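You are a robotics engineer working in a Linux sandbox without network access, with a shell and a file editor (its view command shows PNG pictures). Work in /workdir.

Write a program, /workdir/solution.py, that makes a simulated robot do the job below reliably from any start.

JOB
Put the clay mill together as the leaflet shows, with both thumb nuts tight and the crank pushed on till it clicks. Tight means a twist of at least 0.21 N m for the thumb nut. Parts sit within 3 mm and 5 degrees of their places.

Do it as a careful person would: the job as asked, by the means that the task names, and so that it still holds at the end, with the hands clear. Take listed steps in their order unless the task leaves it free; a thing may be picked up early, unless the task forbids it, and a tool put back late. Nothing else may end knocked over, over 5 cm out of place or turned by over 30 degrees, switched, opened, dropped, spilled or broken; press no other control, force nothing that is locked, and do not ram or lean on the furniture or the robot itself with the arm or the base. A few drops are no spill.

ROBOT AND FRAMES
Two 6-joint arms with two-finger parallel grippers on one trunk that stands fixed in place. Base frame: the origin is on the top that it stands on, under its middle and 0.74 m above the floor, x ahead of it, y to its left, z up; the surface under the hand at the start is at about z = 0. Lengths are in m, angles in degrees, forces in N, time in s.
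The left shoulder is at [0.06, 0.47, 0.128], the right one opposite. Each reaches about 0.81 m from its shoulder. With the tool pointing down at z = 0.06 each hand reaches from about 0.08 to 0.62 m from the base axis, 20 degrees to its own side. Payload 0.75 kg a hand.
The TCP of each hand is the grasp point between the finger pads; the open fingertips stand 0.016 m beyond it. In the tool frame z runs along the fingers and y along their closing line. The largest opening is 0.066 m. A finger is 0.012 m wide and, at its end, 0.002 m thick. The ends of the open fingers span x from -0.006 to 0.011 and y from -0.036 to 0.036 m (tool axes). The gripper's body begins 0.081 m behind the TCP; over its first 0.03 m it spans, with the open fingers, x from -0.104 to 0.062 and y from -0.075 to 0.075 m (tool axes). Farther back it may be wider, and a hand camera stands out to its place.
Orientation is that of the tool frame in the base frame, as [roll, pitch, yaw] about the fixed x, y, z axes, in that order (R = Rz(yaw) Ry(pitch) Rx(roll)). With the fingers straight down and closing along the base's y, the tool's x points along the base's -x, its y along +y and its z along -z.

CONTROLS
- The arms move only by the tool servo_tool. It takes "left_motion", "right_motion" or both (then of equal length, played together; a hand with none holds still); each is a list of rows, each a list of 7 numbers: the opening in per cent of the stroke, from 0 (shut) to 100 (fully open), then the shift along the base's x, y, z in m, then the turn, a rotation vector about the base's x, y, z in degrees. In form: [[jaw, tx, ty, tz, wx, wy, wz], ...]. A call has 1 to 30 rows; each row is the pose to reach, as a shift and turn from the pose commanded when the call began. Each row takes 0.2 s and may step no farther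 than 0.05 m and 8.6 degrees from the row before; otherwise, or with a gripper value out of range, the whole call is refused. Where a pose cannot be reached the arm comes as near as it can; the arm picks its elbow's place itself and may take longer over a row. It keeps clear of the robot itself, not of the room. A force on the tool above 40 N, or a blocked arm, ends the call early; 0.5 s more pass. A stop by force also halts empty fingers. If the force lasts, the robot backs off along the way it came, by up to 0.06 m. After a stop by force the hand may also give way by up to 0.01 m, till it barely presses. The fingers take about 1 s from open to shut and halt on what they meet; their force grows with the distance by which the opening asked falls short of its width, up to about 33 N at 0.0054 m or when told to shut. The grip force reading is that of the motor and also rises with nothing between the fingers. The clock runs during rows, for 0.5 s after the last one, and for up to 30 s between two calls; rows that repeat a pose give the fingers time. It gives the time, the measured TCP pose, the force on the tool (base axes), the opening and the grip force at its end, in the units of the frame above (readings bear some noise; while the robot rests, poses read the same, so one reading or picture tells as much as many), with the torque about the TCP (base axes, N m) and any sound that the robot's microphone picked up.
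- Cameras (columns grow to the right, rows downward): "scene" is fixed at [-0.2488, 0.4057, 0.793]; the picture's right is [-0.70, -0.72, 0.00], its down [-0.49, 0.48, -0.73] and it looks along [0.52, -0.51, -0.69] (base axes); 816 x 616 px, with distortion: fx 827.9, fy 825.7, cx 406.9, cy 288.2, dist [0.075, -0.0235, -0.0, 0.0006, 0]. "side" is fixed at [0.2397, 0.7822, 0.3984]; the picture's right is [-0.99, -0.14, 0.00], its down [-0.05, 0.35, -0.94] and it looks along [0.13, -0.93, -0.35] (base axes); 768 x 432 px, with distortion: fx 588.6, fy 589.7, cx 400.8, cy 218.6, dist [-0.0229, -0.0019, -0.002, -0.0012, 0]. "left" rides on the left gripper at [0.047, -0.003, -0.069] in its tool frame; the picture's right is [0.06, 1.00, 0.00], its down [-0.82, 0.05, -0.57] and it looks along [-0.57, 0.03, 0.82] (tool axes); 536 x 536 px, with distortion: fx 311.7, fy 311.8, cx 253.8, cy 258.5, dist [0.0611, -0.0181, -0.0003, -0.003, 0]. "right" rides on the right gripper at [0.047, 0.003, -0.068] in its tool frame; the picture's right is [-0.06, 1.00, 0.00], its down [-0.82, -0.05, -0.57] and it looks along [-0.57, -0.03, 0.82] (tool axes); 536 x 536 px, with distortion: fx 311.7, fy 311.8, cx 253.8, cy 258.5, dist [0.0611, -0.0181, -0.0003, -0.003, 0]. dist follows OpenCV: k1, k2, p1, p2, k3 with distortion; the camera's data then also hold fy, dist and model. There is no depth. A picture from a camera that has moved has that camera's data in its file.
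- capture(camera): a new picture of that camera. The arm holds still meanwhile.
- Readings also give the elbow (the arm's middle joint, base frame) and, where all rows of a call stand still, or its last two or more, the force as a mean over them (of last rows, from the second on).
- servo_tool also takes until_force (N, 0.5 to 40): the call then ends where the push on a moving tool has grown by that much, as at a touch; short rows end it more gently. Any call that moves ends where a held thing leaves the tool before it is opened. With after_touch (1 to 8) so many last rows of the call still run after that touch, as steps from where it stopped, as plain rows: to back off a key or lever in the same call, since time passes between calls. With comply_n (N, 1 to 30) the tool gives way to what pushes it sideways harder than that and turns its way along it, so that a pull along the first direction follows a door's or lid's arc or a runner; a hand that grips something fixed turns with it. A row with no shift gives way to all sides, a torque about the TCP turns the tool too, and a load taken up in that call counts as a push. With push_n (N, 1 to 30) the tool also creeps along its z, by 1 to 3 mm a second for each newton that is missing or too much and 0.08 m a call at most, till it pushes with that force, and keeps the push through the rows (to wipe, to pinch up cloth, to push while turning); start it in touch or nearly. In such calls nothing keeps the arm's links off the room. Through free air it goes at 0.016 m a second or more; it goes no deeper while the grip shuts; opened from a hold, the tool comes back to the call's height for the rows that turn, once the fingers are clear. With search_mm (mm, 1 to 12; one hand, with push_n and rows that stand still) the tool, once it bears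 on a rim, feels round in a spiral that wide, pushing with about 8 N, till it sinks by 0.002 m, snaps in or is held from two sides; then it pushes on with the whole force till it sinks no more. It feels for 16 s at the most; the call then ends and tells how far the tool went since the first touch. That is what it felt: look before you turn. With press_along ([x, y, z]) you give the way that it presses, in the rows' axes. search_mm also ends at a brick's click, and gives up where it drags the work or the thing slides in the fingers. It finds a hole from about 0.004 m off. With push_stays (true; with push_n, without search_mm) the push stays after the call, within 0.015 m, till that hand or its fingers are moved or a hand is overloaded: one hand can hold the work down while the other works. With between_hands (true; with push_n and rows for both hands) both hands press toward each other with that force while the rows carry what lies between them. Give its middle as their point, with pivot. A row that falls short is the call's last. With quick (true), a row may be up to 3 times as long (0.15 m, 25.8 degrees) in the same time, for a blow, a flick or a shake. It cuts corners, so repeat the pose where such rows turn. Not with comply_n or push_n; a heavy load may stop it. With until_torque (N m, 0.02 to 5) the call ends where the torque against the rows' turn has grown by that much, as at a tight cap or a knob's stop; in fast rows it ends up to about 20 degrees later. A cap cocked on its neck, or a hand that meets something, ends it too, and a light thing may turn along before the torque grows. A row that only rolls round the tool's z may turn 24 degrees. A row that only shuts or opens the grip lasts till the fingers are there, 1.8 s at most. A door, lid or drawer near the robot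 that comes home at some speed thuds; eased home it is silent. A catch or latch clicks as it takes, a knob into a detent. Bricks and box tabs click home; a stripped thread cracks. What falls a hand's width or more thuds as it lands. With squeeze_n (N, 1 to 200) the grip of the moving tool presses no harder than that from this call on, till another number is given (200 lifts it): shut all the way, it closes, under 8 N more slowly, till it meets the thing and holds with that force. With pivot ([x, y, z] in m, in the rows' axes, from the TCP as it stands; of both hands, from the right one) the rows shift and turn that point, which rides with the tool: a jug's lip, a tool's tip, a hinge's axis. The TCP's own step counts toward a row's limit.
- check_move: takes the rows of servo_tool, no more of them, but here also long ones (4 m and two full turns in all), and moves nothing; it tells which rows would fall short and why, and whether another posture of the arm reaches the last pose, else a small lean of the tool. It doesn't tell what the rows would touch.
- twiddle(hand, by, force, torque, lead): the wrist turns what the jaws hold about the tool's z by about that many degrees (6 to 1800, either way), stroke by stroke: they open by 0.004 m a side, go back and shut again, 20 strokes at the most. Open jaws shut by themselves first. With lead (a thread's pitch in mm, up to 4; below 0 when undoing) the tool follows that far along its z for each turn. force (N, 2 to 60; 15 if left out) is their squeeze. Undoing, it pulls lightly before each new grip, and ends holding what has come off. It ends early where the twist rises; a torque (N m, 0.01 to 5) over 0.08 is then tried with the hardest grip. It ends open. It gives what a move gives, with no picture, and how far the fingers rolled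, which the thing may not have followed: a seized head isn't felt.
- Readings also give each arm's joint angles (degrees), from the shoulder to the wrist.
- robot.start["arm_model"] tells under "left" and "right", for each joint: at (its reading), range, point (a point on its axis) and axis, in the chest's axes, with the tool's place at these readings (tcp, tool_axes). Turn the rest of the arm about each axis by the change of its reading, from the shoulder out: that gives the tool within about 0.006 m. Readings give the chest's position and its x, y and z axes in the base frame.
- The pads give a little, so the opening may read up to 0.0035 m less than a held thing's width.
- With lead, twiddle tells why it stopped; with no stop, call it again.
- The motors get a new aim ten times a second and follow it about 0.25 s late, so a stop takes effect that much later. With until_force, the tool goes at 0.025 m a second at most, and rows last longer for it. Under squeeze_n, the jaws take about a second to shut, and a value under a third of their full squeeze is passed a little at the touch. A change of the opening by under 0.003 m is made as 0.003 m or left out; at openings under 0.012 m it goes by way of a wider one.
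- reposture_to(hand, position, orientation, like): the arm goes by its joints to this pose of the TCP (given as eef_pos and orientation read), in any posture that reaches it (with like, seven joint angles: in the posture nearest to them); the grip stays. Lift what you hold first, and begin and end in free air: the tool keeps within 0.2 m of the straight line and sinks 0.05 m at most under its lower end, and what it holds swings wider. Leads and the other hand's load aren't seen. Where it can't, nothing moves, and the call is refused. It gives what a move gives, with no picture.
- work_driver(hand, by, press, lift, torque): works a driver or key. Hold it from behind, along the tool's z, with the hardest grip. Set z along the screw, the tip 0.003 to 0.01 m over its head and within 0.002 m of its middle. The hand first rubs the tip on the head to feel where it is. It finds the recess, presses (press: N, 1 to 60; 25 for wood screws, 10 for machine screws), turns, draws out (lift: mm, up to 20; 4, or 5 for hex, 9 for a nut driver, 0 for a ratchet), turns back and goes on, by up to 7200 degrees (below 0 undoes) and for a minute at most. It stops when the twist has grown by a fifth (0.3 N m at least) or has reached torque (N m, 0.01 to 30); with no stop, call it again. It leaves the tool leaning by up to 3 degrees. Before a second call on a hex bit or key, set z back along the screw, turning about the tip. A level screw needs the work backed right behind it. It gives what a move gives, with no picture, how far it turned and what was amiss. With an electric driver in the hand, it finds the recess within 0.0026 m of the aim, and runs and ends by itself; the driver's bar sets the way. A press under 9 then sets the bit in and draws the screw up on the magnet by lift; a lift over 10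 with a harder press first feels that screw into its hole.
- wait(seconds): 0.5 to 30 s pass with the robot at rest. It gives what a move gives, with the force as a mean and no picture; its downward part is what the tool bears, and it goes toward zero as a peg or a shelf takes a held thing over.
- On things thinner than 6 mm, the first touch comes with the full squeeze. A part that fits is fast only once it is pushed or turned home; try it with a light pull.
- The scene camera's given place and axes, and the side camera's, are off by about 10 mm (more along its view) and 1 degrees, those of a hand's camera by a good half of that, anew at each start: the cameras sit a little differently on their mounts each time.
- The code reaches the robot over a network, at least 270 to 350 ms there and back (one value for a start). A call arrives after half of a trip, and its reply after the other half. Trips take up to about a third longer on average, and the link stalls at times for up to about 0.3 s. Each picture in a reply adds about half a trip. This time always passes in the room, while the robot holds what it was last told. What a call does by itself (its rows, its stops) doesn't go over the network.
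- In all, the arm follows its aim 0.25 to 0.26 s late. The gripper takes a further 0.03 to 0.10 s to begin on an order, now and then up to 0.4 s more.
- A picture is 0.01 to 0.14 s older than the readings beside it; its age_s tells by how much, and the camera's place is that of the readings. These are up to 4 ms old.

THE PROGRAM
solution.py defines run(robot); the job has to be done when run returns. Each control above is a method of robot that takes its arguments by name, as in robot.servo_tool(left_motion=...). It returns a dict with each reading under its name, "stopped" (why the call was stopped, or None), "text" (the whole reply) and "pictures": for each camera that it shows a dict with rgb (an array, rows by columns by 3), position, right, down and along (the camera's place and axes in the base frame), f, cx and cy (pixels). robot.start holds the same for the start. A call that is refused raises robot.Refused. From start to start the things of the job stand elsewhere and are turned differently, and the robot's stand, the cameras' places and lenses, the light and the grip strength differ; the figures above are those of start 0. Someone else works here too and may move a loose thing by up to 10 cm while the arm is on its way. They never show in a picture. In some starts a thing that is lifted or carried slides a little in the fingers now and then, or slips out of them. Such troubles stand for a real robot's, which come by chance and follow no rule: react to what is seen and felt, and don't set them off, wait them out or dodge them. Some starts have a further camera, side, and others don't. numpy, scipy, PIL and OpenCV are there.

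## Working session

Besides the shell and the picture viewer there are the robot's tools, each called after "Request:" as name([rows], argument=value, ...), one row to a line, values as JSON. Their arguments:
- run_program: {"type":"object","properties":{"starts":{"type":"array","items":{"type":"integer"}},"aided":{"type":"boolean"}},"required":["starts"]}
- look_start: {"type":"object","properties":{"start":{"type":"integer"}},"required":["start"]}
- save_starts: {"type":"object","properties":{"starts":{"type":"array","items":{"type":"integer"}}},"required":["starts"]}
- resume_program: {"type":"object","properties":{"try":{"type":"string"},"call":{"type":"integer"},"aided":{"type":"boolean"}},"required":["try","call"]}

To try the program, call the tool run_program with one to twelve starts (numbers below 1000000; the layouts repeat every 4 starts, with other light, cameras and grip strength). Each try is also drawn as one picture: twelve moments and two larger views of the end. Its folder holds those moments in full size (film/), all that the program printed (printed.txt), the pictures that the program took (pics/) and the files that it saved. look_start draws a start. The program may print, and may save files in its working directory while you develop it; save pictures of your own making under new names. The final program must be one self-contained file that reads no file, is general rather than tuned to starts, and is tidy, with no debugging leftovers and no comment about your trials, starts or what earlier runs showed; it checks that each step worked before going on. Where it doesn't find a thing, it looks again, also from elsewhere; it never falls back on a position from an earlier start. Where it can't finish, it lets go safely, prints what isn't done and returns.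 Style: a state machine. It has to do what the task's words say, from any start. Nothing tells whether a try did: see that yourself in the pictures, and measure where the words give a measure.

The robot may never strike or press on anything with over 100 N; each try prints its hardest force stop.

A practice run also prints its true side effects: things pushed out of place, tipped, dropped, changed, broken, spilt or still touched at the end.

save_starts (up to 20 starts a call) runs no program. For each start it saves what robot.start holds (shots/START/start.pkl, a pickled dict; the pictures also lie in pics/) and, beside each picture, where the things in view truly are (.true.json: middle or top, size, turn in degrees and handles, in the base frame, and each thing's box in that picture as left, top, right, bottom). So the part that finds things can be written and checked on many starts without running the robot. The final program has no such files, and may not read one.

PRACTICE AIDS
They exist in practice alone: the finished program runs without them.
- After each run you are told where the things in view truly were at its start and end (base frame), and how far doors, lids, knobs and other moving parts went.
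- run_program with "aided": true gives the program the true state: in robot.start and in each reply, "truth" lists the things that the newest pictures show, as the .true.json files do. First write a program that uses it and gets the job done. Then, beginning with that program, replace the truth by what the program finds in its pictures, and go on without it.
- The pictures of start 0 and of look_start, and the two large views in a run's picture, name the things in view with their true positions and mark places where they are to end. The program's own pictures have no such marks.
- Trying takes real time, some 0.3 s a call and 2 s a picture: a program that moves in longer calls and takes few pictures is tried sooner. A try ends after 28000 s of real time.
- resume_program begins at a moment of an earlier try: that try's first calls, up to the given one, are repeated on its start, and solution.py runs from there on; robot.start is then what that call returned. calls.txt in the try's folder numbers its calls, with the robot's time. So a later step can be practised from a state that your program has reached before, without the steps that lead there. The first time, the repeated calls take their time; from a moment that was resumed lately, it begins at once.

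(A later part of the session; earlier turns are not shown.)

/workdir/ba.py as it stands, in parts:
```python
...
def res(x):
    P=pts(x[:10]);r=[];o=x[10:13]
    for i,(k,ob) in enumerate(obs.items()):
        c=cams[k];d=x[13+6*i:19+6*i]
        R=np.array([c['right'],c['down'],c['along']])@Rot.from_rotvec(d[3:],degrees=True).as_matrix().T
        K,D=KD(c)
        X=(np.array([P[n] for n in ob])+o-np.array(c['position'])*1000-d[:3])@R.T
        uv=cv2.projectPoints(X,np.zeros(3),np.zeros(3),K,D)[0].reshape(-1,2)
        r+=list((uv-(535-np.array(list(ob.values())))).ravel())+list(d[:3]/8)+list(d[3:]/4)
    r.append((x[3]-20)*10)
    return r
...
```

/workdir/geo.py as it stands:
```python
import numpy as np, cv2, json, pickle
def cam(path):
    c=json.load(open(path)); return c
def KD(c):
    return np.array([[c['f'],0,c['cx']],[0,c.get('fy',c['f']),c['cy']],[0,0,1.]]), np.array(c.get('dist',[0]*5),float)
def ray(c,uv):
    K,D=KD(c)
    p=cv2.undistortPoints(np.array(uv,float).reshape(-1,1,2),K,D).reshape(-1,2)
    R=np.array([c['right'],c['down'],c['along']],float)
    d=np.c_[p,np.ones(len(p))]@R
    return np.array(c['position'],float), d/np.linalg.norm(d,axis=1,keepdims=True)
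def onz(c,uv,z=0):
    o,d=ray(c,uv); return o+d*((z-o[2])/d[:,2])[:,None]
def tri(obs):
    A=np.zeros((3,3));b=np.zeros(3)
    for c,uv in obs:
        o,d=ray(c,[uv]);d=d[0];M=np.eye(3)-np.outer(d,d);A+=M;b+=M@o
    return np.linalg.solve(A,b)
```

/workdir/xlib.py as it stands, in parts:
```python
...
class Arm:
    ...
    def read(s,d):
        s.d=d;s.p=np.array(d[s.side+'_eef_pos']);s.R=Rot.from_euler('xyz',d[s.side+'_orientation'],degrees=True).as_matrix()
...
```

```bash
mkdir -p /workdir/src; cd /workdir; cat > src/a_geom.py <<'E'
import cv2
import numpy as np
from scipy.optimize import least_squares
from scipy.spatial import cKDTree
from scipy.spatial.transform import Rotation

cv2.setNumThreads(1)


# ---------------------------------------------------------------------------
# Poses: 4 x 4 matrices, lengths in mm, angles in degrees
# ---------------------------------------------------------------------------

def turn(vector):
    return Rotation.from_rotvec(np.array(vector, float), degrees=True).as_matrix()


def turn_of(matrix):
    return Rotation.from_matrix(matrix[:3, :3]).as_rotvec(degrees=True)


def pose(place=(0, 0, 0), rotation=None):
    out = np.eye(4)
    out[:3, 3] = place
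    if rotation is not None:
        out[:3, :3] = rotation
    return out


def shift(x=0.0, y=0.0, z=0.0):
    return pose((x, y, z))


def spin(x=0.0, y=0.0, z=0.0):
    return pose(rotation=turn((x, y, z)))


def inverse(frame):
    return pose(-frame[:3, :3].T @ frame[:3, 3], frame[:3, :3].T)


def apply(frame, points):
    return np.asarray(points, float) @ frame[:3, :3].T + frame[:3, 3]


def nudged(frame, step):
    """The frame shifted by step[:3] and turned about its origin by step[3:]."""
    return pose(frame[:3, 3] + step[:3], turn(step[3:]) @ frame[:3, :3])


def difference(frame, reference):
    """The step that nudges the reference onto the frame."""
    return np.r_[frame[:3, 3] - reference[:3, 3], turn_of(frame[:3, :3] @ reference[:3, :3].T)]


def unit(vectors):
    vectors = np.asarray(vectors, float)
    return vectors / (np.linalg.norm(vectors, axis=-1, keepdims=True) + 1e-12)


def yaw_of(frame):
    return np.degrees(np.arctan2(frame[1, 0], frame[0, 0]))


def wrapped(angle, period=360.0):
    return (angle + period / 2) % period - period / 2


# ---------------------------------------------------------------------------
# Shapes: sampled edges to match in pictures, convex hulls to hide them
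# ---------------------------------------------------------------------------

class Shape:
    """A rigid thing as short pieces of edge and as a union of convex hulls."""

    def __init__(self):
        self.rows = []
        self.hulls = []

    def edge(self, start, end, face_a, face_b, paint, radius=0.0, smooth=False):
        """A straight edge between two faces, rounded by the radius."""
        start, end = np.array(start, float), np.array(end, float)
        length = np.linalg.norm(end - start)
        count = max(1, int(round(length)))
        face_a, face_b = unit(face_a), unit(face_b)
        core = -radius * (face_a + face_b) / (1 + face_a @ face_b)
        for k in range(count):
            point = start + (end - start) * (k + 0.5) / count + core
            self.rows.append([*point, *unit(end - start), *face_a, *face_b, radius,
                              length / count, PAINTS.index(paint), 2 if smooth else 0])

    def arc(self, frame, radius, paint, cap, span=(0, 360), hollow=False, rounding=0.0):
        """A rim round the frame's z axis; its flat face looks along cap * z."""
        count = max(6, int(np.radians(span[1] - span[0]) * radius * 1.3))
        angles = np.radians(np.linspace(span[0], span[1], count + 1))
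        points = apply(frame, radius * np.c_[np.cos(angles), np.sin(angles), 0 * angles])
        for a, b in zip(points, points[1:]):
            wall = ((a + b) / 2 - frame[:3, 3]) * (-1 if hollow else 1)
            self.edge(a, b, cap * frame[:3, 2], wall, paint, rounding)
            if hollow:
                self.rows[-1][-1] = 3

    def hull(self, frame, outline, low, high, inset=0.3):
        """The hull of a convex outline (anticlockwise) drawn from low to high."""
        outline = np.array(outline, float)
        sides = np.roll(outline, -1, 0) - outline
        normals = np.r_[unit(np.c_[sides[:, 1], -sides[:, 0], 0 * sides[:, 0]]), [[0, 0, 1], [0, 0, -1]]]
        offsets = np.r_[np.sum(normals[:-2, :2] * outline, 1), high, -low] - inset
        normals = normals @ frame[:3, :3].T
        corners = apply(frame, [[*p, z] for p in outline for z in (low, high)])
        self.hulls.append((normals, offsets + normals @ frame[:3, 3], corners))

    def box(self, low, high, paint, rounding=0.0, frame=np.eye(4), foot=True):
        (x0, y0, z0), (x1, y1, z1) = np.minimum(low, high), np.maximum(low, high)
        outline = [(x0, y0), (x1, y0), (x1, y1), (x0, y1)]
        self.hull(frame, outline, z0, z1, 0.3 + 0.45 * rounding)
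        if paint is None:
            return
        walls = np.array([[0, -1, 0], [1, 0, 0], [0, 1, 0], [-1, 0, 0]]) @ frame[:3, :3].T
        up = frame[:3, 2]
        for k in range(4):
            a, b = outline[k], outline[(k + 1) % 4]
            a0, b0, a1, b1 = apply(frame, [(*a, z0), (*b, z0), (*a, z1), (*b, z1)])
            trim = unit(b1 - a1) * rounding
            self.edge(a1 + trim, b1 - trim, up, walls[k], paint, rounding)
            self.edge(a0 + up * rounding, a1 - up * rounding, walls[k - 1], walls[k], paint, rounding)
            if foot:
                self.edge(a0 + trim, b0 - trim, -up, walls[k], paint, rounding)

    def rod(self, frame, radius, low, high, paint, rims=(True, True), rounding=0.0):
        """A cylinder round the frame's z axis."""
        angles = np.arange(12) * np.pi / 6
        self.hull(frame, radius * np.c_[np.cos(angles), np.sin(angles)], low, high, 0.3 + 0.45 * rounding)
        count = max(1, int(high - low - 2 * rounding))
        for z in low + rounding + (high - low - 2 * rounding) * (np.arange(count) + 0.5) / count:
            for side in (1, -1):
                self.rows.append([*apply(frame, (0, 0, z)), *(side * frame[:3, 2]), 0, 0, 0, 0, 0, 0,
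                                  radius, 1.0, PAINTS.index(paint), 1])
        for drawn, z, cap in zip(rims, (low, high), (-1, 1)):
            if drawn:
                self.arc(frame @ shift(z=z), radius, paint, cap, rounding=rounding)

    def finish(self):
        rows = np.array(self.rows, float).reshape(-1, 16)
        self.core, self.along = rows[:, 0:3], rows[:, 3:6]
        self.face_a, self.face_b = rows[:, 6:9], rows[:, 9:12]
        self.radius, self.length = rows[:, 12], rows[:, 13]
        self.paint, self.kind = rows[:, 14].astype(int), rows[:, 15].astype(int)
        self.rank = (np.arange(len(rows)) * 0.41421356) % 1
        self.corners = np.vstack([hull[2] for hull in self.hulls])
        self.middle = (self.corners.min(0) + self.corners.max(0)) / 2
        return self

    def outline(self, eye):
        """The edge pieces that face the eye: index, point, outward way, and whether it is a contour."""
        sight = unit(eye - self.core)
        front_a = np.sum(self.face_a * sight, 1) > 0
        front_b = np.sum(self.face_b * sight, 1) > 0
        middle = unit(self.face_a + self.face_b)
        across = unit(np.cross(self.along, sight))
        flip = (np.sum(across * middle, 1) < 0) & (self.kind != 1)
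        across[flip] *= -1
        contour = (front_a != front_b) | (self.kind == 1)
        crease = front_a & front_b & (self.kind != 2)
        points = self.core + self.radius[:, None] * np.where(contour[:, None], across, middle)
        index = np.flatnonzero(contour | crease)
        return index, points[index], across[index], contour[index]

    def hides(self, eye, points):
        """Which points lie behind this shape as seen from the eye."""
        hidden = np.zeros(len(points), bool)
        rays = points - eye
        lengths = np.linalg.norm(rays, axis=1)
        for normals, offsets, corners in self.hulls:
            centre = corners.mean(0)
            reach = np.linalg.norm(corners - centre, axis=1).max()
            nearest = np.clip(rays @ (centre - eye) / lengths ** 2, 0, 1)
            near = np.flatnonzero(~hidden & (np.linalg.norm(eye + rays * nearest[:, None] - centre, axis=1) < reach))
            if len(near):
                rate = rays[near] @ normals.T
                rate[np.abs(rate) < 1e-9] = 1e-9
                share = (offsets - normals @ eye) / rate
                enter = np.where(rate < 0, share, 0).max(1)
                leave = np.where(rate > 0, share, 1).min(1)
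                hidden[near] = np.maximum(enter, 0) < np.minimum(leave, 1)
        return hidden


PAINTS = ["teal", "steel", "brass", "white", "orange", "black", "red", "finger"]
E
cat > pm.py <<'E'
# parametric models for measuring
exec(open('/workdir/src/a_geom.py').read())
import json
ALONG_Y=spin(x=-90)
D=dict(px0=-60,px1=60,py=90,pz=10,pr=2.0,sx0=-50,sx1=50,sy=80,sr=4,sz=11,tx=21,ty=80,tw=8,td=8,tz=135,sill=40,tr=1.0,stud=156,pin=146,pinr=4,gx=-45,gy=40,gr=8,gz=80,gpz=88,gpr=2.5)
def frame_shape(q):
    g=type('o',(),q);s=Shape()
    s.box((g.px0,-g.py,0),(g.px1,g.py,g.pz),'teal',g.pr)
    for sy in (1,-1):
        for x in (g.sx0,g.sx1): s.arc(shift(x,sy*g.sy,g.sz),g.sr,'steel',1)
        y=sy*g.ty
        s.box((-g.tx-g.tw,y-g.td,g.pz),(g.tx+g.tw,y+g.td,g.sill),None)
        for sx,top in ((-1,g.stud),(1,g.pin)):
            x=sx*g.tx
            s.box((x-g.tw,y-g.td,g.sill),(x+g.tw,y+g.td,g.tz),'teal',g.tr,foot=False)
            s.rod(shift(x,y),g.pinr,g.tz,top,'steel',(False,True),1.0)
            for k in (1,-1):
                s.edge((x+sx*g.tw,y+k*g.td,g.pz),(x+sx*g.tw,y+k*g.td,g.sill),(sx,0,0),(0,k,0),'teal',g.tr)
        for k in (1,-1):
            s.edge((-g.tx+g.tw,y+k*g.td,g.sill),(g.tx-g.tw,y+k*g.td,g.sill),(0,0,1),(0,k,0),'teal',g.tr)
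        s.rod(shift(g.gx,sy*g.gy),g.gr,g.pz,g.gz,'teal',(False,True),0.7)
        s.rod(shift(g.gx,sy*g.gy),g.gpr,g.gz,g.gpz,'steel',(False,True),0.6)
    return s.finish()
def bearing_shape(q,paint):
    g=type('o',(),q);s=Shape()
    L,W,H,a,b=g.L,g.W,g.H,g.web,g.slot
    for sx in (1,-1):
        gr=max(g.rt,g.rb)
        s.box((sx*gr,-W,0),(sx*a,W,H),None)
        for sy in (1,-1):
            s.box((sx*a*0.9,sy*b,0),(sx*L,sy*W,H),None)
            s.edge((sx*L,sy*W,0),(sx*L,sy*W,H),(sx,0,0),(0,sy,0),paint)
            s.edge((sx*L,sy*b,0),(sx*L,sy*b,H),(sx,0,0),(0,-sy,0),paint)
            for z,up,r in ((0,-1,g.rb),(H,1,g.rt)):
                n=(0,0,up)
                s.edge((sx*r,sy*W,z),(sx*L,sy*W,z),n,(0,sy,0),paint)
                s.edge((sx*L,sy*b,z),(sx*L,sy*W,z),n,(sx,0,0),paint)
                s.edge((sx*a,sy*b,z),(sx*L,sy*b,z),n,(0,-sy,0),paint)
        for z,up,r in ((0,-1,g.rb),(H,1,g.rt)):
            s.edge((sx*a,-b,z),(sx*a,b,z),(0,0,up),(sx,0,0),paint)
            if r>1: s.edge((sx*r,-W,z),(sx*r,W,z),(0,0,up),(-sx,0,0),paint)
    s.box((-a,-W,g.rb),(a,W,H-g.rt),None)
    for sy in (1,-1):
        if g.rt>1: s.arc(shift(0,sy*W,H)@ALONG_Y,g.rt,paint,sy,(0,180),hollow=True)
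        if g.rb>1: s.arc(shift(0,sy*W,0)@ALONG_Y,g.rb,paint,sy,(180,360),hollow=True)
    return s.finish()
def bar_shape(q):
    g=type('o',(),q);s=Shape()
    s.box((-g.L,-g.W,0),(g.L,g.W,g.H),'steel',0.3)
    for x in (g.h,-g.h): s.arc(shift(x,0,g.H),g.r,'steel',1,hollow=True)
    return s.finish()
def nut_shape(q):
    g=type('o',(),q);s=Shape()
    s.rod(np.eye(4),g.R,0,g.H,'black'); s.arc(shift(z=g.H),g.r,'black',1,hollow=True)
    return s.finish()
class Pic:
    def __init__(s,path):
        c=json.load(open(path+'.json'));s.name=path
        s.bgr=cv2.imread(path+'.png');s.f=np.array([c['f'],c['fy']]);s.c=np.array([c['cx'],c['cy']]);s.d=c['dist']
        R=np.array([c['right'],c['down'],c['along']]).T
        s.T=pose(np.array(c['position'])*1000,Rotation.from_matrix(R).as_matrix())
        s.lab=cv2.GaussianBlur(np.sqrt(s.bgr.astype(np.float32)/255+0.01),(0,0),0.6)
    def proj(s,X):
        x=X[:,:2]/np.maximum(X[:,2:],1);r2=np.minimum((x*x).sum(1,keepdims=True),2.5);k1,k2,p1,p2,k3=s.d
        u,v=x[:,:1],x[:,1:]
        return (x*(1+k1*r2+k2*r2*r2)+np.c_[2*p1*u*v+p2*(r2+2*u*u),p1*(r2+2*v*v)+2*p2*u*v])*s.f+s.c
def samples(pic,Tc,items,step=3.):
    out=[]
    for k,(sh,T) in enumerate(items):
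        M=inverse(Tc)@T;eye=inverse(M)[:3,3]
        i,P,ac,con=sh.outline(eye)
        X=apply(M,P);uv=pic.proj(X);t=pic.proj(apply(M,P+sh.along[i]*0.2))-uv
        keep=(X[:,2]>15)&(uv>6).all(1)&(uv<np.array(pic.bgr.shape[1::-1])-7).all(1)&(sh.rank[i]<np.linalg.norm(t,axis=1)*5*sh.length[i]/step)
        i,P,uv,t,con=i[keep],P[keep],uv[keep],t[keep],con[keep]
        W=apply(T,P);vis=np.ones(len(P),bool)
        for s2,T2 in items:
            iv=inverse(T2);vis&=~s2.hides(apply(iv,Tc[:3,3]),apply(iv,W))
        t=unit(t)
        out.append((i[vis],P[vis],uv[vis],np.c_[-t[:,1],t[:,0]][vis],con[vis]))
    return out
def draw(pic,Tc,items,k=2):
    im=cv2.resize(pic.bgr,None,fx=k,fy=k,interpolation=cv2.INTER_CUBIC)
    for i,P,uv,n,con in samples(pic,Tc,items):
        for p,c in zip(uv,con):
            cv2.circle(im,(int((p[0]*k+(k-1)/2)*16),int((p[1]*k+(k-1)/2)*16)),12,(0,255,255) if c else (255,0,255),-1,cv2.LINE_AA,4)
    return cv2.rotate(im,cv2.ROTATE_180)
def peaks(pic,uv,n,R,sig):
    s=np.arange(-R-1,R+1.01,0.5);t=np.c_[n[:,1],-n[:,0]];prof=0
    for k in (-1.5,0,1.5):
        g=(uv+k*t)[:,None]+s[None,:,None]*n[:,None]
        prof=prof+cv2.remap(pic.lab,g.astype(np.float32),None,cv2.INTER_CUBIC,borderMode=cv2.BORDER_REPLICATE)/3
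    d=prof[:,2:]-prof[:,:-2];m=d.mean(2,keepdims=True)
    e=np.sqrt(m[...,0]**2+6*((d-m)**2).mean(2));s=s[1:-1]
    pk=(e[:,1:-1]>=e[:,2:])&(e[:,1:-1]>e[:,:-2])
    sc=pk*np.minimum(e[:,1:-1],0.04)*np.exp(-0.5*(s[1:-1]/sig)**2)
    j=sc.argmax(1)+1;a=np.arange(len(uv));l,c,r=e[a,j-1],e[a,j],e[a,j+1]
    off=s[j]+0.25*(l-r)/np.minimum(l-2*c+r,-1e-9)
    w=np.clip((c-0.006)/0.02,0,1)*(sc.max(1)>0)
    prof=prof.mean(2); w*=np.minimum(prof[a,np.maximum(j-4,0)],prof[a,np.minimum(j+6,prof.shape[1]-1)])>pic.dark
    return np.clip(off,-R,R),w
Pic.dark=0.0
E
cat > meas1.py <<'E'
from pm import *
import pickle
np.set_printoptions(precision=2,suppress=True,linewidth=200)
exec(open('ba.py').read().split("print(dict")[0])
k=1.06
Q=dict(frame=dict(D))
Q['frame'].update(sx0=-46*k,sx1=48.7*k,sy=74.8*k,tx=20*k,ty=74.5*k,stud=146.4*k,pin=137.7*k,gx=-42.2*k,gy=38.1*k,gpz=83*k,gz=76*k,tz=128*k,px0=-58,px1=62,py=89,sill=38)
ims=[];CT={}
for i,n in enumerate(obs):
    p=Pic('runs/004_start1/pics/'+n);d=x[13+6*i:19+6*i]
    T=nudged(p.T,d);T[:3,3]=(T[:3,3]-x[10:13])*k;CT[n]=T
    ims.append(draw(p,T,[(frame_shape(Q['frame']),np.eye(4))]))
pickle.dump((Q,CT),open('m1.pkl','wb'))
cv2.imwrite('v/a.png',np.hstack([ims[6],ims[5]]))
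E
python3 meas1.py
```

```text
(no output)
```

View /workdir/v/a.png

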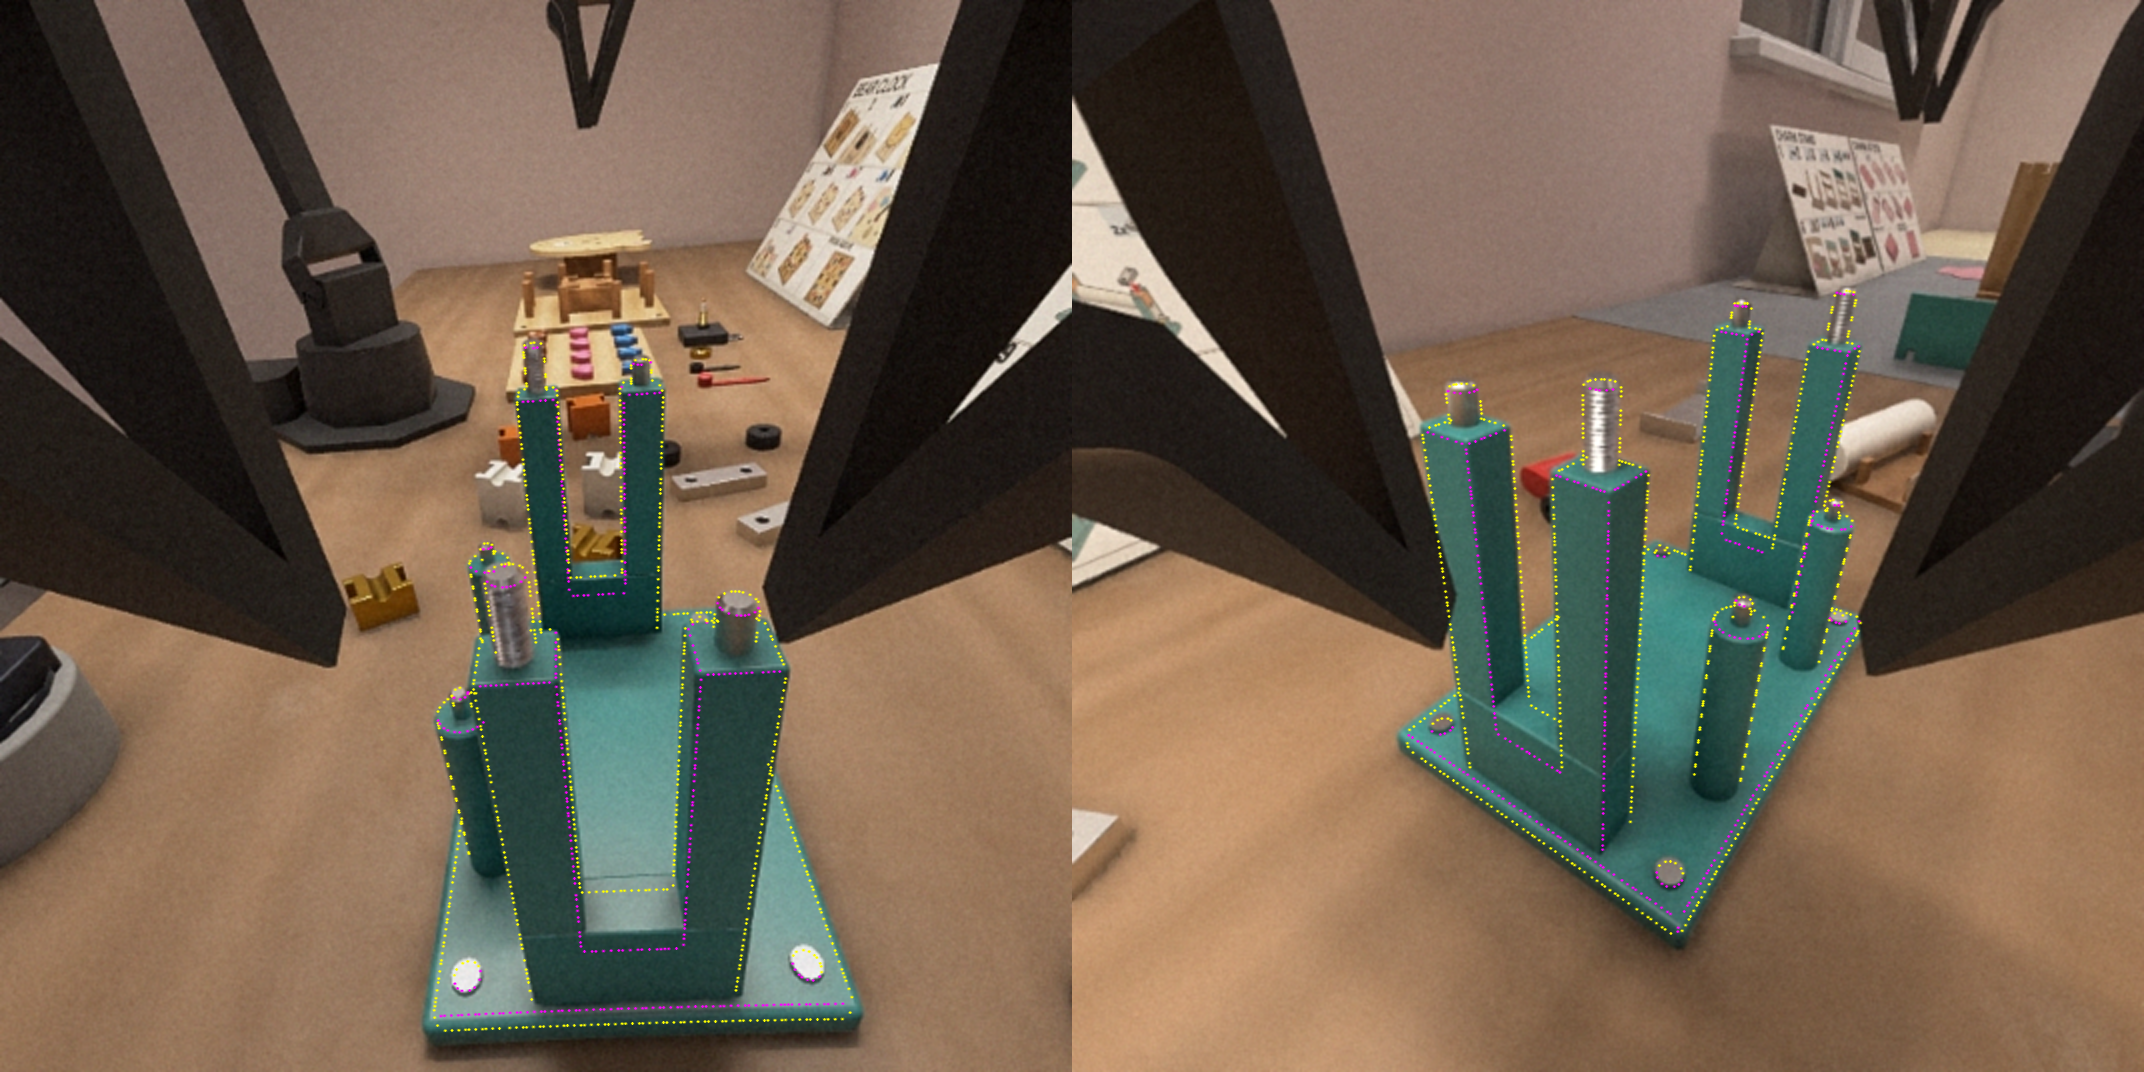

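```bash
cd /workdir; cat > joint.py <<'E'
from pm import *
import pickle,copy
np.set_printoptions(precision=2,suppress=True,linewidth=200)
def joint(Q,build,objs,pics,CT,vis,Qprior,sched,camsig=None,log=True):
    """Q: {kind:{param:val}}; objs: list of dict(kind,T,T0,sig); vis(name)->obj indices"""
    keys=[(k,p) for k in Q for p in Q[k] if Qprior.get((k,p),(0,3))[1]>0]
    Q0=copy.deepcopy(Q);nq=len(keys);no=len(objs);names=list(pics)
    for R,sig in sched:
        S={k:build[k](Q[k]) for k in Q}
        dS={}
        for k,p in keys:
            q=dict(Q[k]);q[p]+=1e-4;s=build[k](q)
            dS[k,p]=((s.core-S[k].core)/1e-4,(s.radius-S[k].radius)/1e-4) if s.core.shape==S[k].core.shape else (0*S[k].core,0*S[k].radius)
        N=nq+6*no+6*len(names);H=np.zeros((N,N));b=np.zeros(N);rs={}
        for ci,n in enumerate(names):
            pic=pics[n];Tc=CT[n];ids=vis(n);rr=[]
            for oi,(i,P,uv,nr,con) in zip(ids,samples(pic,Tc,[(S[objs[o]['kind']],objs[o]['T']) for o in ids])):
                if len(i)<3: continue
                ob=objs[oi];sh=S[ob['kind']]
                off,w=peaks(pic,uv,nr,R,sig)
                W=apply(ob['T'],P);iv=inverse(Tc)
                G=np.stack([((pic.proj(apply(iv,W+e*0.01))-uv)*nr).sum(1)/0.01 for e in np.eye(3)],1)
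                J=np.zeros((len(i),N));Gl=G@ob['T'][:3,:3]
                for j,(k,p) in enumerate(keys):
                    if k==ob['kind']:
                        J[:,j]=((dS[k,p][0][i]+dS[k,p][1][i,None]*unit(P-sh.core[i]))*Gl).sum(1)
                J[:,nq+6*oi:nq+6*oi+6]=np.c_[G,np.radians(np.cross(W-ob['T'][:3,3],G))]
                c=nq+6*no+6*ci
                J[:,c:c+6]=-np.c_[G,np.radians(np.cross(W-Tc[:3,3],G))]
                w=w*np.where(con,1,0.5)/(1+(off/(sig*0.6))**2)
                H+=J.T@(J*w[:,None]);b+=J.T@(w*off);rr+=list(off[w>0.1])
            rs[n]=np.median(np.abs(rr)) if rr else 9
            c=nq+6*no+6*ci;H[c:c+6,c:c+6]+=np.eye(6)*0.02
            if camsig is not None and n in camsig:
                T0,sg=camsig[n];H[c:c+6,c:c+6]+=np.diag(1/np.array(sg)**2);b[c:c+6]+=difference(T0,Tc)/np.array(sg)**2
        for j,(k,p) in enumerate(keys):
            m,s=Qprior.get((k,p),(Q[k][p],3));H[j,j]+=1/s**2;b[j]+=(m-Q[k][p])/s**2
        for oi,ob in enumerate(objs):
            c=nq+6*oi;H[c:c+6,c:c+6]+=np.diag(1/np.array(ob['sig'])**2);b[c:c+6]+=difference(ob['T0'],ob['T'])/np.array(ob['sig'])**2
        x=np.linalg.solve(H,b)
        for j,(k,p) in enumerate(keys): Q[k][p]+=x[j]
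        for oi,ob in enumerate(objs): ob['T']=nudged(ob['T'],x[nq+6*oi:nq+6*oi+6])
        for ci,n in enumerate(names): CT[n]=nudged(CT[n],x[nq+6*no+6*ci:][:6])
    if log:
        print({n:round(float(v),2) for n,v in rs.items()})
        for k in Q: print(k,{p:round(float(v),2) for p,v in Q[k].items()})
def coarse(pic,Tc,items,R=30):
    gx=cv2.Sobel(cv2.GaussianBlur(pic.lab,(0,0),1.),cv2.CV_32F,1,0)/8;gy=cv2.Sobel(cv2.GaussianBlur(pic.lab,(0,0),1.),cv2.CV_32F,0,1)/8
    E=[]
    for k in range(8):
        a=k*np.pi/8;e=np.linalg.norm(gx*np.cos(a)+gy*np.sin(a),axis=2)-np.linalg.norm(gy*np.cos(a)-gx*np.sin(a),axis=2)
        E.append(np.pad(cv2.GaussianBlur(np.clip(e,0,0.04),(0,0),1.5).astype(np.float32),R))
    best=(-1,)
    for roll in (-3,-1.5,0,1.5,3):
      for dz in (-12,-6,0,6,12):
        T=Tc@shift(z=dz)@spin(z=roll);sm=samples(pic,T,items,5)
        uv=np.vstack([s[2] for s in sm]).round().astype(int);n=np.vstack([s[3] for s in sm]);o=np.round(np.arctan2(n[:,1],n[:,0])/np.pi*8).astype(int)%8
        A=sum(E[k][v:v+2*R+1,u:u+2*R+1] for (u,v),k in zip(uv,o))/len(uv)
        v,u=np.unravel_index(A.argmax(),A.shape)
        if A.max()>best[0]: best=(A.max(),T@spin(x=np.degrees((v-R)/312/1.1),y=-np.degrees((u-R)/312/1.1)))
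    return best[1]
E
cat > meas2.py <<'E'
from joint import *
Q,CT=pickle.load(open('m1.pkl','rb'))
Pic.dark=0.0
Q['frame'].update(sill=44,px0=-61,px1=64,py=91,tw=7.5,td=7.5)
pics={n:Pic('runs/004_start1/pics/'+n) for n in CT}
build=dict(frame=frame_shape,brass=lambda q:bearing_shape(q,'brass'),middle=lambda q:bearing_shape(q,'white'),top=lambda q:bearing_shape(q,'orange'),bar=bar_shape,nut=nut_shape)
objs=[dict(kind='frame',T=np.eye(4),T0=np.eye(4),sig=[1e-3]*6)]
pr={('frame','tr'):(1,0),('frame','pr'):(2,0),('frame','ty'):(79,0),('frame','sz'):(11,0)}
joint(Q,build,objs,pics,CT,lambda n:[0],pr,[(6,4)]*4+[(4,2)]*4+[(3,1.2)]*4)
S=frame_shape(Q['frame'])
pickle.dump((Q,CT),open('m2.pkl','wb'))
cv2.imwrite('v/a.png',np.hstack([draw(pics[n],CT[n],[(S,np.eye(4))]) for n in ('019_right','120_left')]))
E
time python3 meas2.py
```

```text
{'017_right': 0.28, '022_right': 0.34, '014_right': 0.35, '005_right': 0.29, '007_right': 0.32, '120_left': 0.25, '019_right': 0.29, '117_left': 0.28}
frame {'px0': -62.1, 'px1': 62.48, 'py': 91.74, 'pz': 8.04, 'pr': 2.0, 'sx0': -49.92, 'sx1': 50.2, 'sy': 78.79, 'sr': 4.3, 'sz': 11.0, 'tx': 21.11, 'ty': 78.97, 'tw': 8.52, 'td': 7.56, 'tz': 134.69, 'sill': 45.3, 'tr': 1.0, 'stud': 154.62, 'pin': 144.8, 'pinr': 3.75, 'gx': -45.14, 'gy': 40.38, 'gr': 8.48, 'gz': 78.48, 'gpz': 86.9, 'gpr': 2.82}
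real	0m17.721s
user	0m20.035s
sys	0m0.080s
```

View /workdir/v/a.png

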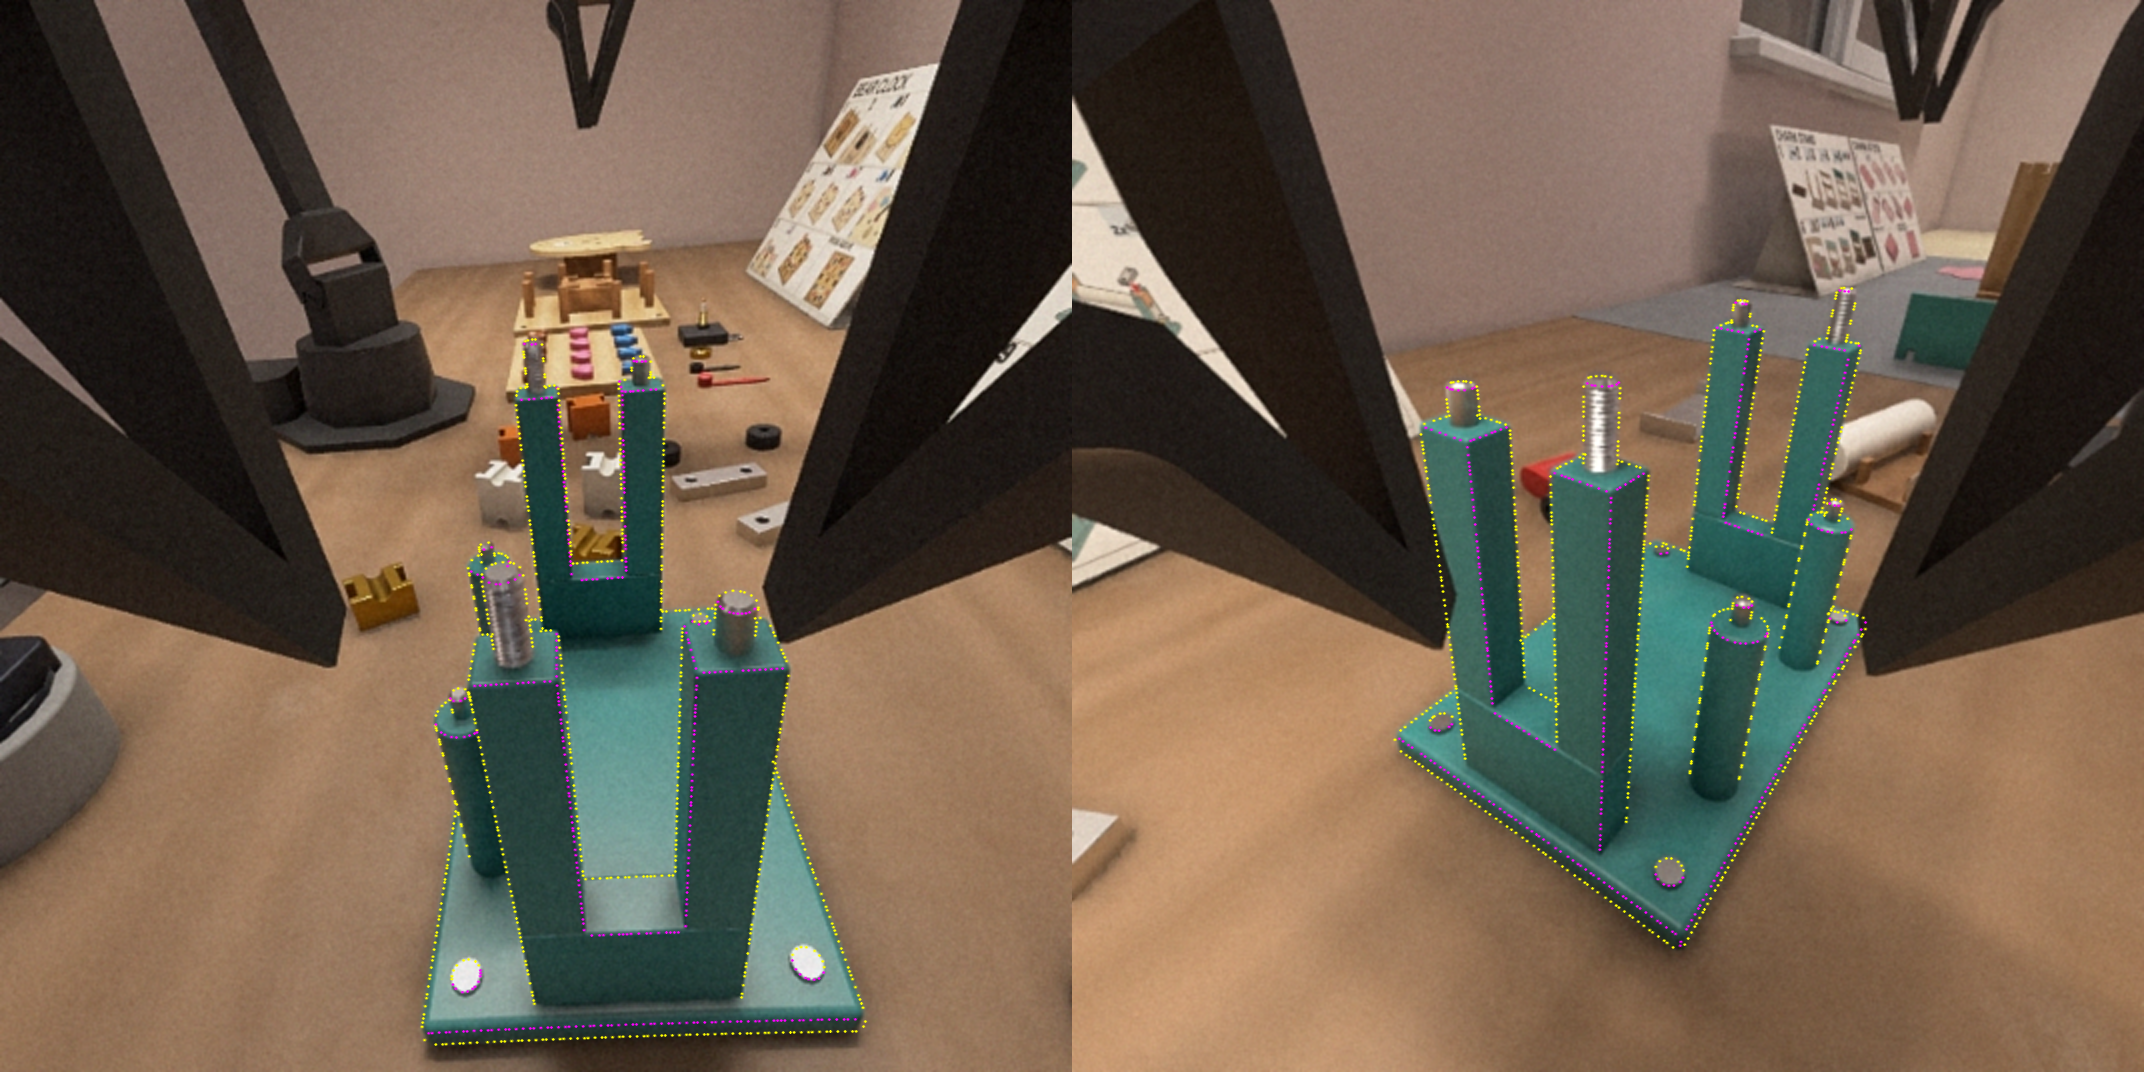

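```bash
cd /workdir; cat > meas3.py <<'E'
from joint import *
Q,CT=pickle.load(open('m2.pkl','rb'))
build=dict(frame=frame_shape,brass=lambda q:bearing_shape(q,'brass'),middle=lambda q:bearing_shape(q,'white'),top=lambda q:bearing_shape(q,'orange'),bar=bar_shape,nut=nut_shape)
Q['frame'].update(pr=3.0,pz=10.)
Q['brass']=dict(L=18,W=13.5,H=22,web=11.7,slot=8.2,rt=5.6,rb=0.)
Q['middle']=dict(L=18,W=13.5,H=38,web=11.7,slot=8.2,rt=6.1,rb=5.6)
Q['top']=dict(L=18,W=13.5,H=32,web=11.7,slot=8.2,rt=0.,rb=5.6)
Q['bar']=dict(L=34,W=11,H=12,h=21,r=4.3);Q['nut']=dict(R=14,H=14,r=4.2)
for k in Q:
    for p in Q[k]:
        if Q[k][p]: Q[k][p]+=0.013
F=shift(268,-3,0)
def O(k,x,y,a): T=shift(x,y)@spin(z=a+90);return dict(kind=k,T=T,T0=T,sig=[.06,.06,1e-3,1e-3,1e-3,.1])
objs=[dict(kind='frame',T=F,T0=F,sig=[99,99,1e-3,1e-3,1e-3,9]),O('brass',279,148,-116),O('brass',199,191,-118),O('brass',150,116,-64),O('middle',221,222,-113),O('middle',296,226,-101),O('top',286,373,-80),O('top',226,311,-86),O('bar',412,182,-65),O('bar',379,242,-78),O('nut',345,298,0),O('nut',432,317,0)]
def vis(n): return [i for i in range(len(objs)) if i!=(2 if int(n[:3])<58 else 1)]
pics={n:Pic('runs/004_start1/pics/'+n) for n in list(CT)+['%03d_left'%i for i in (55,60,65,70,75,80,85,90,95,99,122)]}
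S={k:build[k](Q[k]) for k in Q}
Pic.dark=0.25
for n in pics:
    if n in CT: CT[n]=F@CT[n]
    else: CT[n]=coarse(pics[n],shift(z=-10)@pics[n].T,[(S[objs[i]['kind']],objs[i]['T']) for i in vis(n)],40)
pr={(k,p):(0,0) for k in Q for p in Q[k]}
joint(Q,build,objs,pics,CT,vis,pr,[(9,6)]*4+[(6,4)]*4+[(4,2)]*3,log=False)
pr={('frame','tr'):(1,0),('brass','rb'):(0,0),('top','rt'):(0,0)}
joint(Q,build,objs,pics,CT,vis,pr,[(4,2)]*4+[(3,1.2)]*5)
for o in objs: print(o['kind'],o['T'][:3,3],yaw_of(o['T']))
for n in pics: print(n,difference(CT[n],pics[n].T), turn_of(inverse(pics[n].T)@CT[n]))
S={k:build[k](Q[k]) for k in Q}
pickle.dump((Q,CT,objs),open('m3.pkl','wb'))
ims=[draw(pics[n],CT[n],[(S[objs[i]['kind']],objs[i]['T']) for i in vis(n)]) for n in ('060_left','065_left','080_left','090_left')]
cv2.imwrite('v/a.png',np.vstack([np.hstack(ims[:2]),np.hstack(ims[2:])]))
E
export OPENBLAS_NUM_THREADS=1; time python3 meas3.py
```

```text
{'017_right': 0.38, '022_right': 0.32, '014_right': 0.33, '005_right': 0.39, '007_right': 0.39, '120_left': 0.28, '019_right': 0.32, '117_left': 0.29, '055_left': 0.62, '060_left': 0.45, '065_left': 0.26, '070_left': 0.64, '075_left': 0.23, '080_left': 0.51, '085_left': 0.29, '090_left': 0.42, '095_left': 0.33, '099_left': 0.6, '122_left': 0.37}
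frame {'px0': -62.1, 'px1': 61.77, 'py': 90.98, 'pz': 9.37, 'pr': -0.23, 'sx0': -49.96, 'sx1': 49.68, 'sy': 78.66, 'sr': 4.26, 'sz': 12.65, 'tx': 21.07, 'ty': 78.83, 'tw': 8.5, 'td': 7.54, 'tz': 135.47, 'sill': 46.21, 'tr': 1.01, 'stud': 155.53, 'pin': 145.62, 'pinr': 3.73, 'gx': -45.22, 'gy': 40.36, 'gr': 8.32, 'gz': 79.2, 'gpz': 87.91, 'gpr': 2.78}
brass {'L': 17.82, 'W': 13.25, 'H': 22.15, 'web': 11.12, 'slot': 8.51, 'rt': 5.54, 'rb': 0.0}
middle {'L': 17.97, 'W': 13.44, 'H': 37.28, 'web': 12.7, 'slot': 8.41, 'rt': 5.39, 'rb': 5.17}
top {'L': 17.84, 'W': 13.53, 'H': 31.58, 'web': 12.71, 'slot': 8.5, 'rt': 0.0, 'rb': 5.19}
bar {'L': 33.99, 'W': 10.95, 'H': 11.37, 'h': 21.97, 'r': 4.24}
nut {'R': 13.95, 'H': 12.76, 'r': 4.07}
frame [271.95  -1.91  -0.  ] -0.033904769066358295
brass [279.02 148.01   0.  ] -26.00795783830439
brass [199.01 191.     0.  ] -28.01229043385146
brass [150.02 116.01  -0.  ] 26.004058157192013
middle [221.05 221.86   0.  ] -23.096293814142822
middle [295.91 226.15  -0.  ] -10.876771661785064
top [285.97 372.97   0.  ] 10.214756461444239
top [225.99 311.03   0.  ] 3.9844585848932357
bar [412.03 181.89   0.  ] 25.04764193990977
bar [378.86 242.06  -0.  ] 12.11271501132555
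nut [345.06 298.13   0.  ] 89.9972862430849
nut [432.08 316.89   0.  ] 89.99954257883267
017_right [  2.42   2.36 -11.84  -2.4    1.7    2.11] [ 2.55  2.44 -0.81]
022_right [ -1.15   5.15 -13.52  -2.36   2.25   2.06] [0.36 3.83 0.23]
014_right [  3.03   0.82 -11.36  -2.67   1.37   2.21] [ 2.79  0.3  -2.45]
005_right [  3.02  -3.69 -13.3   -2.99   0.86   2.45] [ 0.66 -1.05 -3.76]
007_right [  0.96  -2.19 -11.43  -3.06   1.16   2.03] [ 0.96 -1.36 -3.47]
120_left [-4.27  6.84 -6.47  0.6   1.13  0.69] [ 1.09  0.31 -0.9 ]
019_right [  0.78   5.68 -13.37  -1.77   1.37   2.82] [ 1.99  2.98 -0.32]
117_left [-4.58  5.12 -7.09  0.34  1.25  0.47] [ 0.37 -0.21 -1.31]
055_left [-6.32  2.87 -2.56  2.02  0.42 -1.1 ] [0.45 0.99 2.07]
060_left [-3.95  4.14 -4.77 -0.26  0.97  0.43] [ 0.13 -0.31 -1.04]
065_left [-2.64  2.41  4.68  0.05  0.95  1.02] [ 0.94  0.68 -0.78]
070_left [-2.47  4.34  4.27  1.2   0.08 -0.12] [1.14 0.19 0.35]
075_left [-2.45  2.64  6.63 -0.37  1.24  0.98] [ 1.24  0.33 -0.99]
080_left [-2.09  4.06  4.6  -0.17  0.41  2.42] [-0.07  1.58 -1.88]
085_left [-2.44  2.6   4.55 -0.19  0.96  1.2 ] [ 0.96  0.59 -1.06]
090_left [ 1.45  5.13  3.25 -0.06  1.14  0.84] [ 0.36 -0.03 -1.37]
095_left [-2.02  2.72  5.45 -0.29  1.2   0.99] [ 1.2   0.41 -0.94]
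099_left [-0.11 -5.08 -9.26 -2.12  0.4   4.26] [-1.93  2.46 -3.6 ]
122_left [-5.49  7.29 -6.15  0.57  1.02  0.84] [ 1.14  0.27 -0.84]
real	0m42.130s
user	0m41.840s
sys	0m0.260s
```

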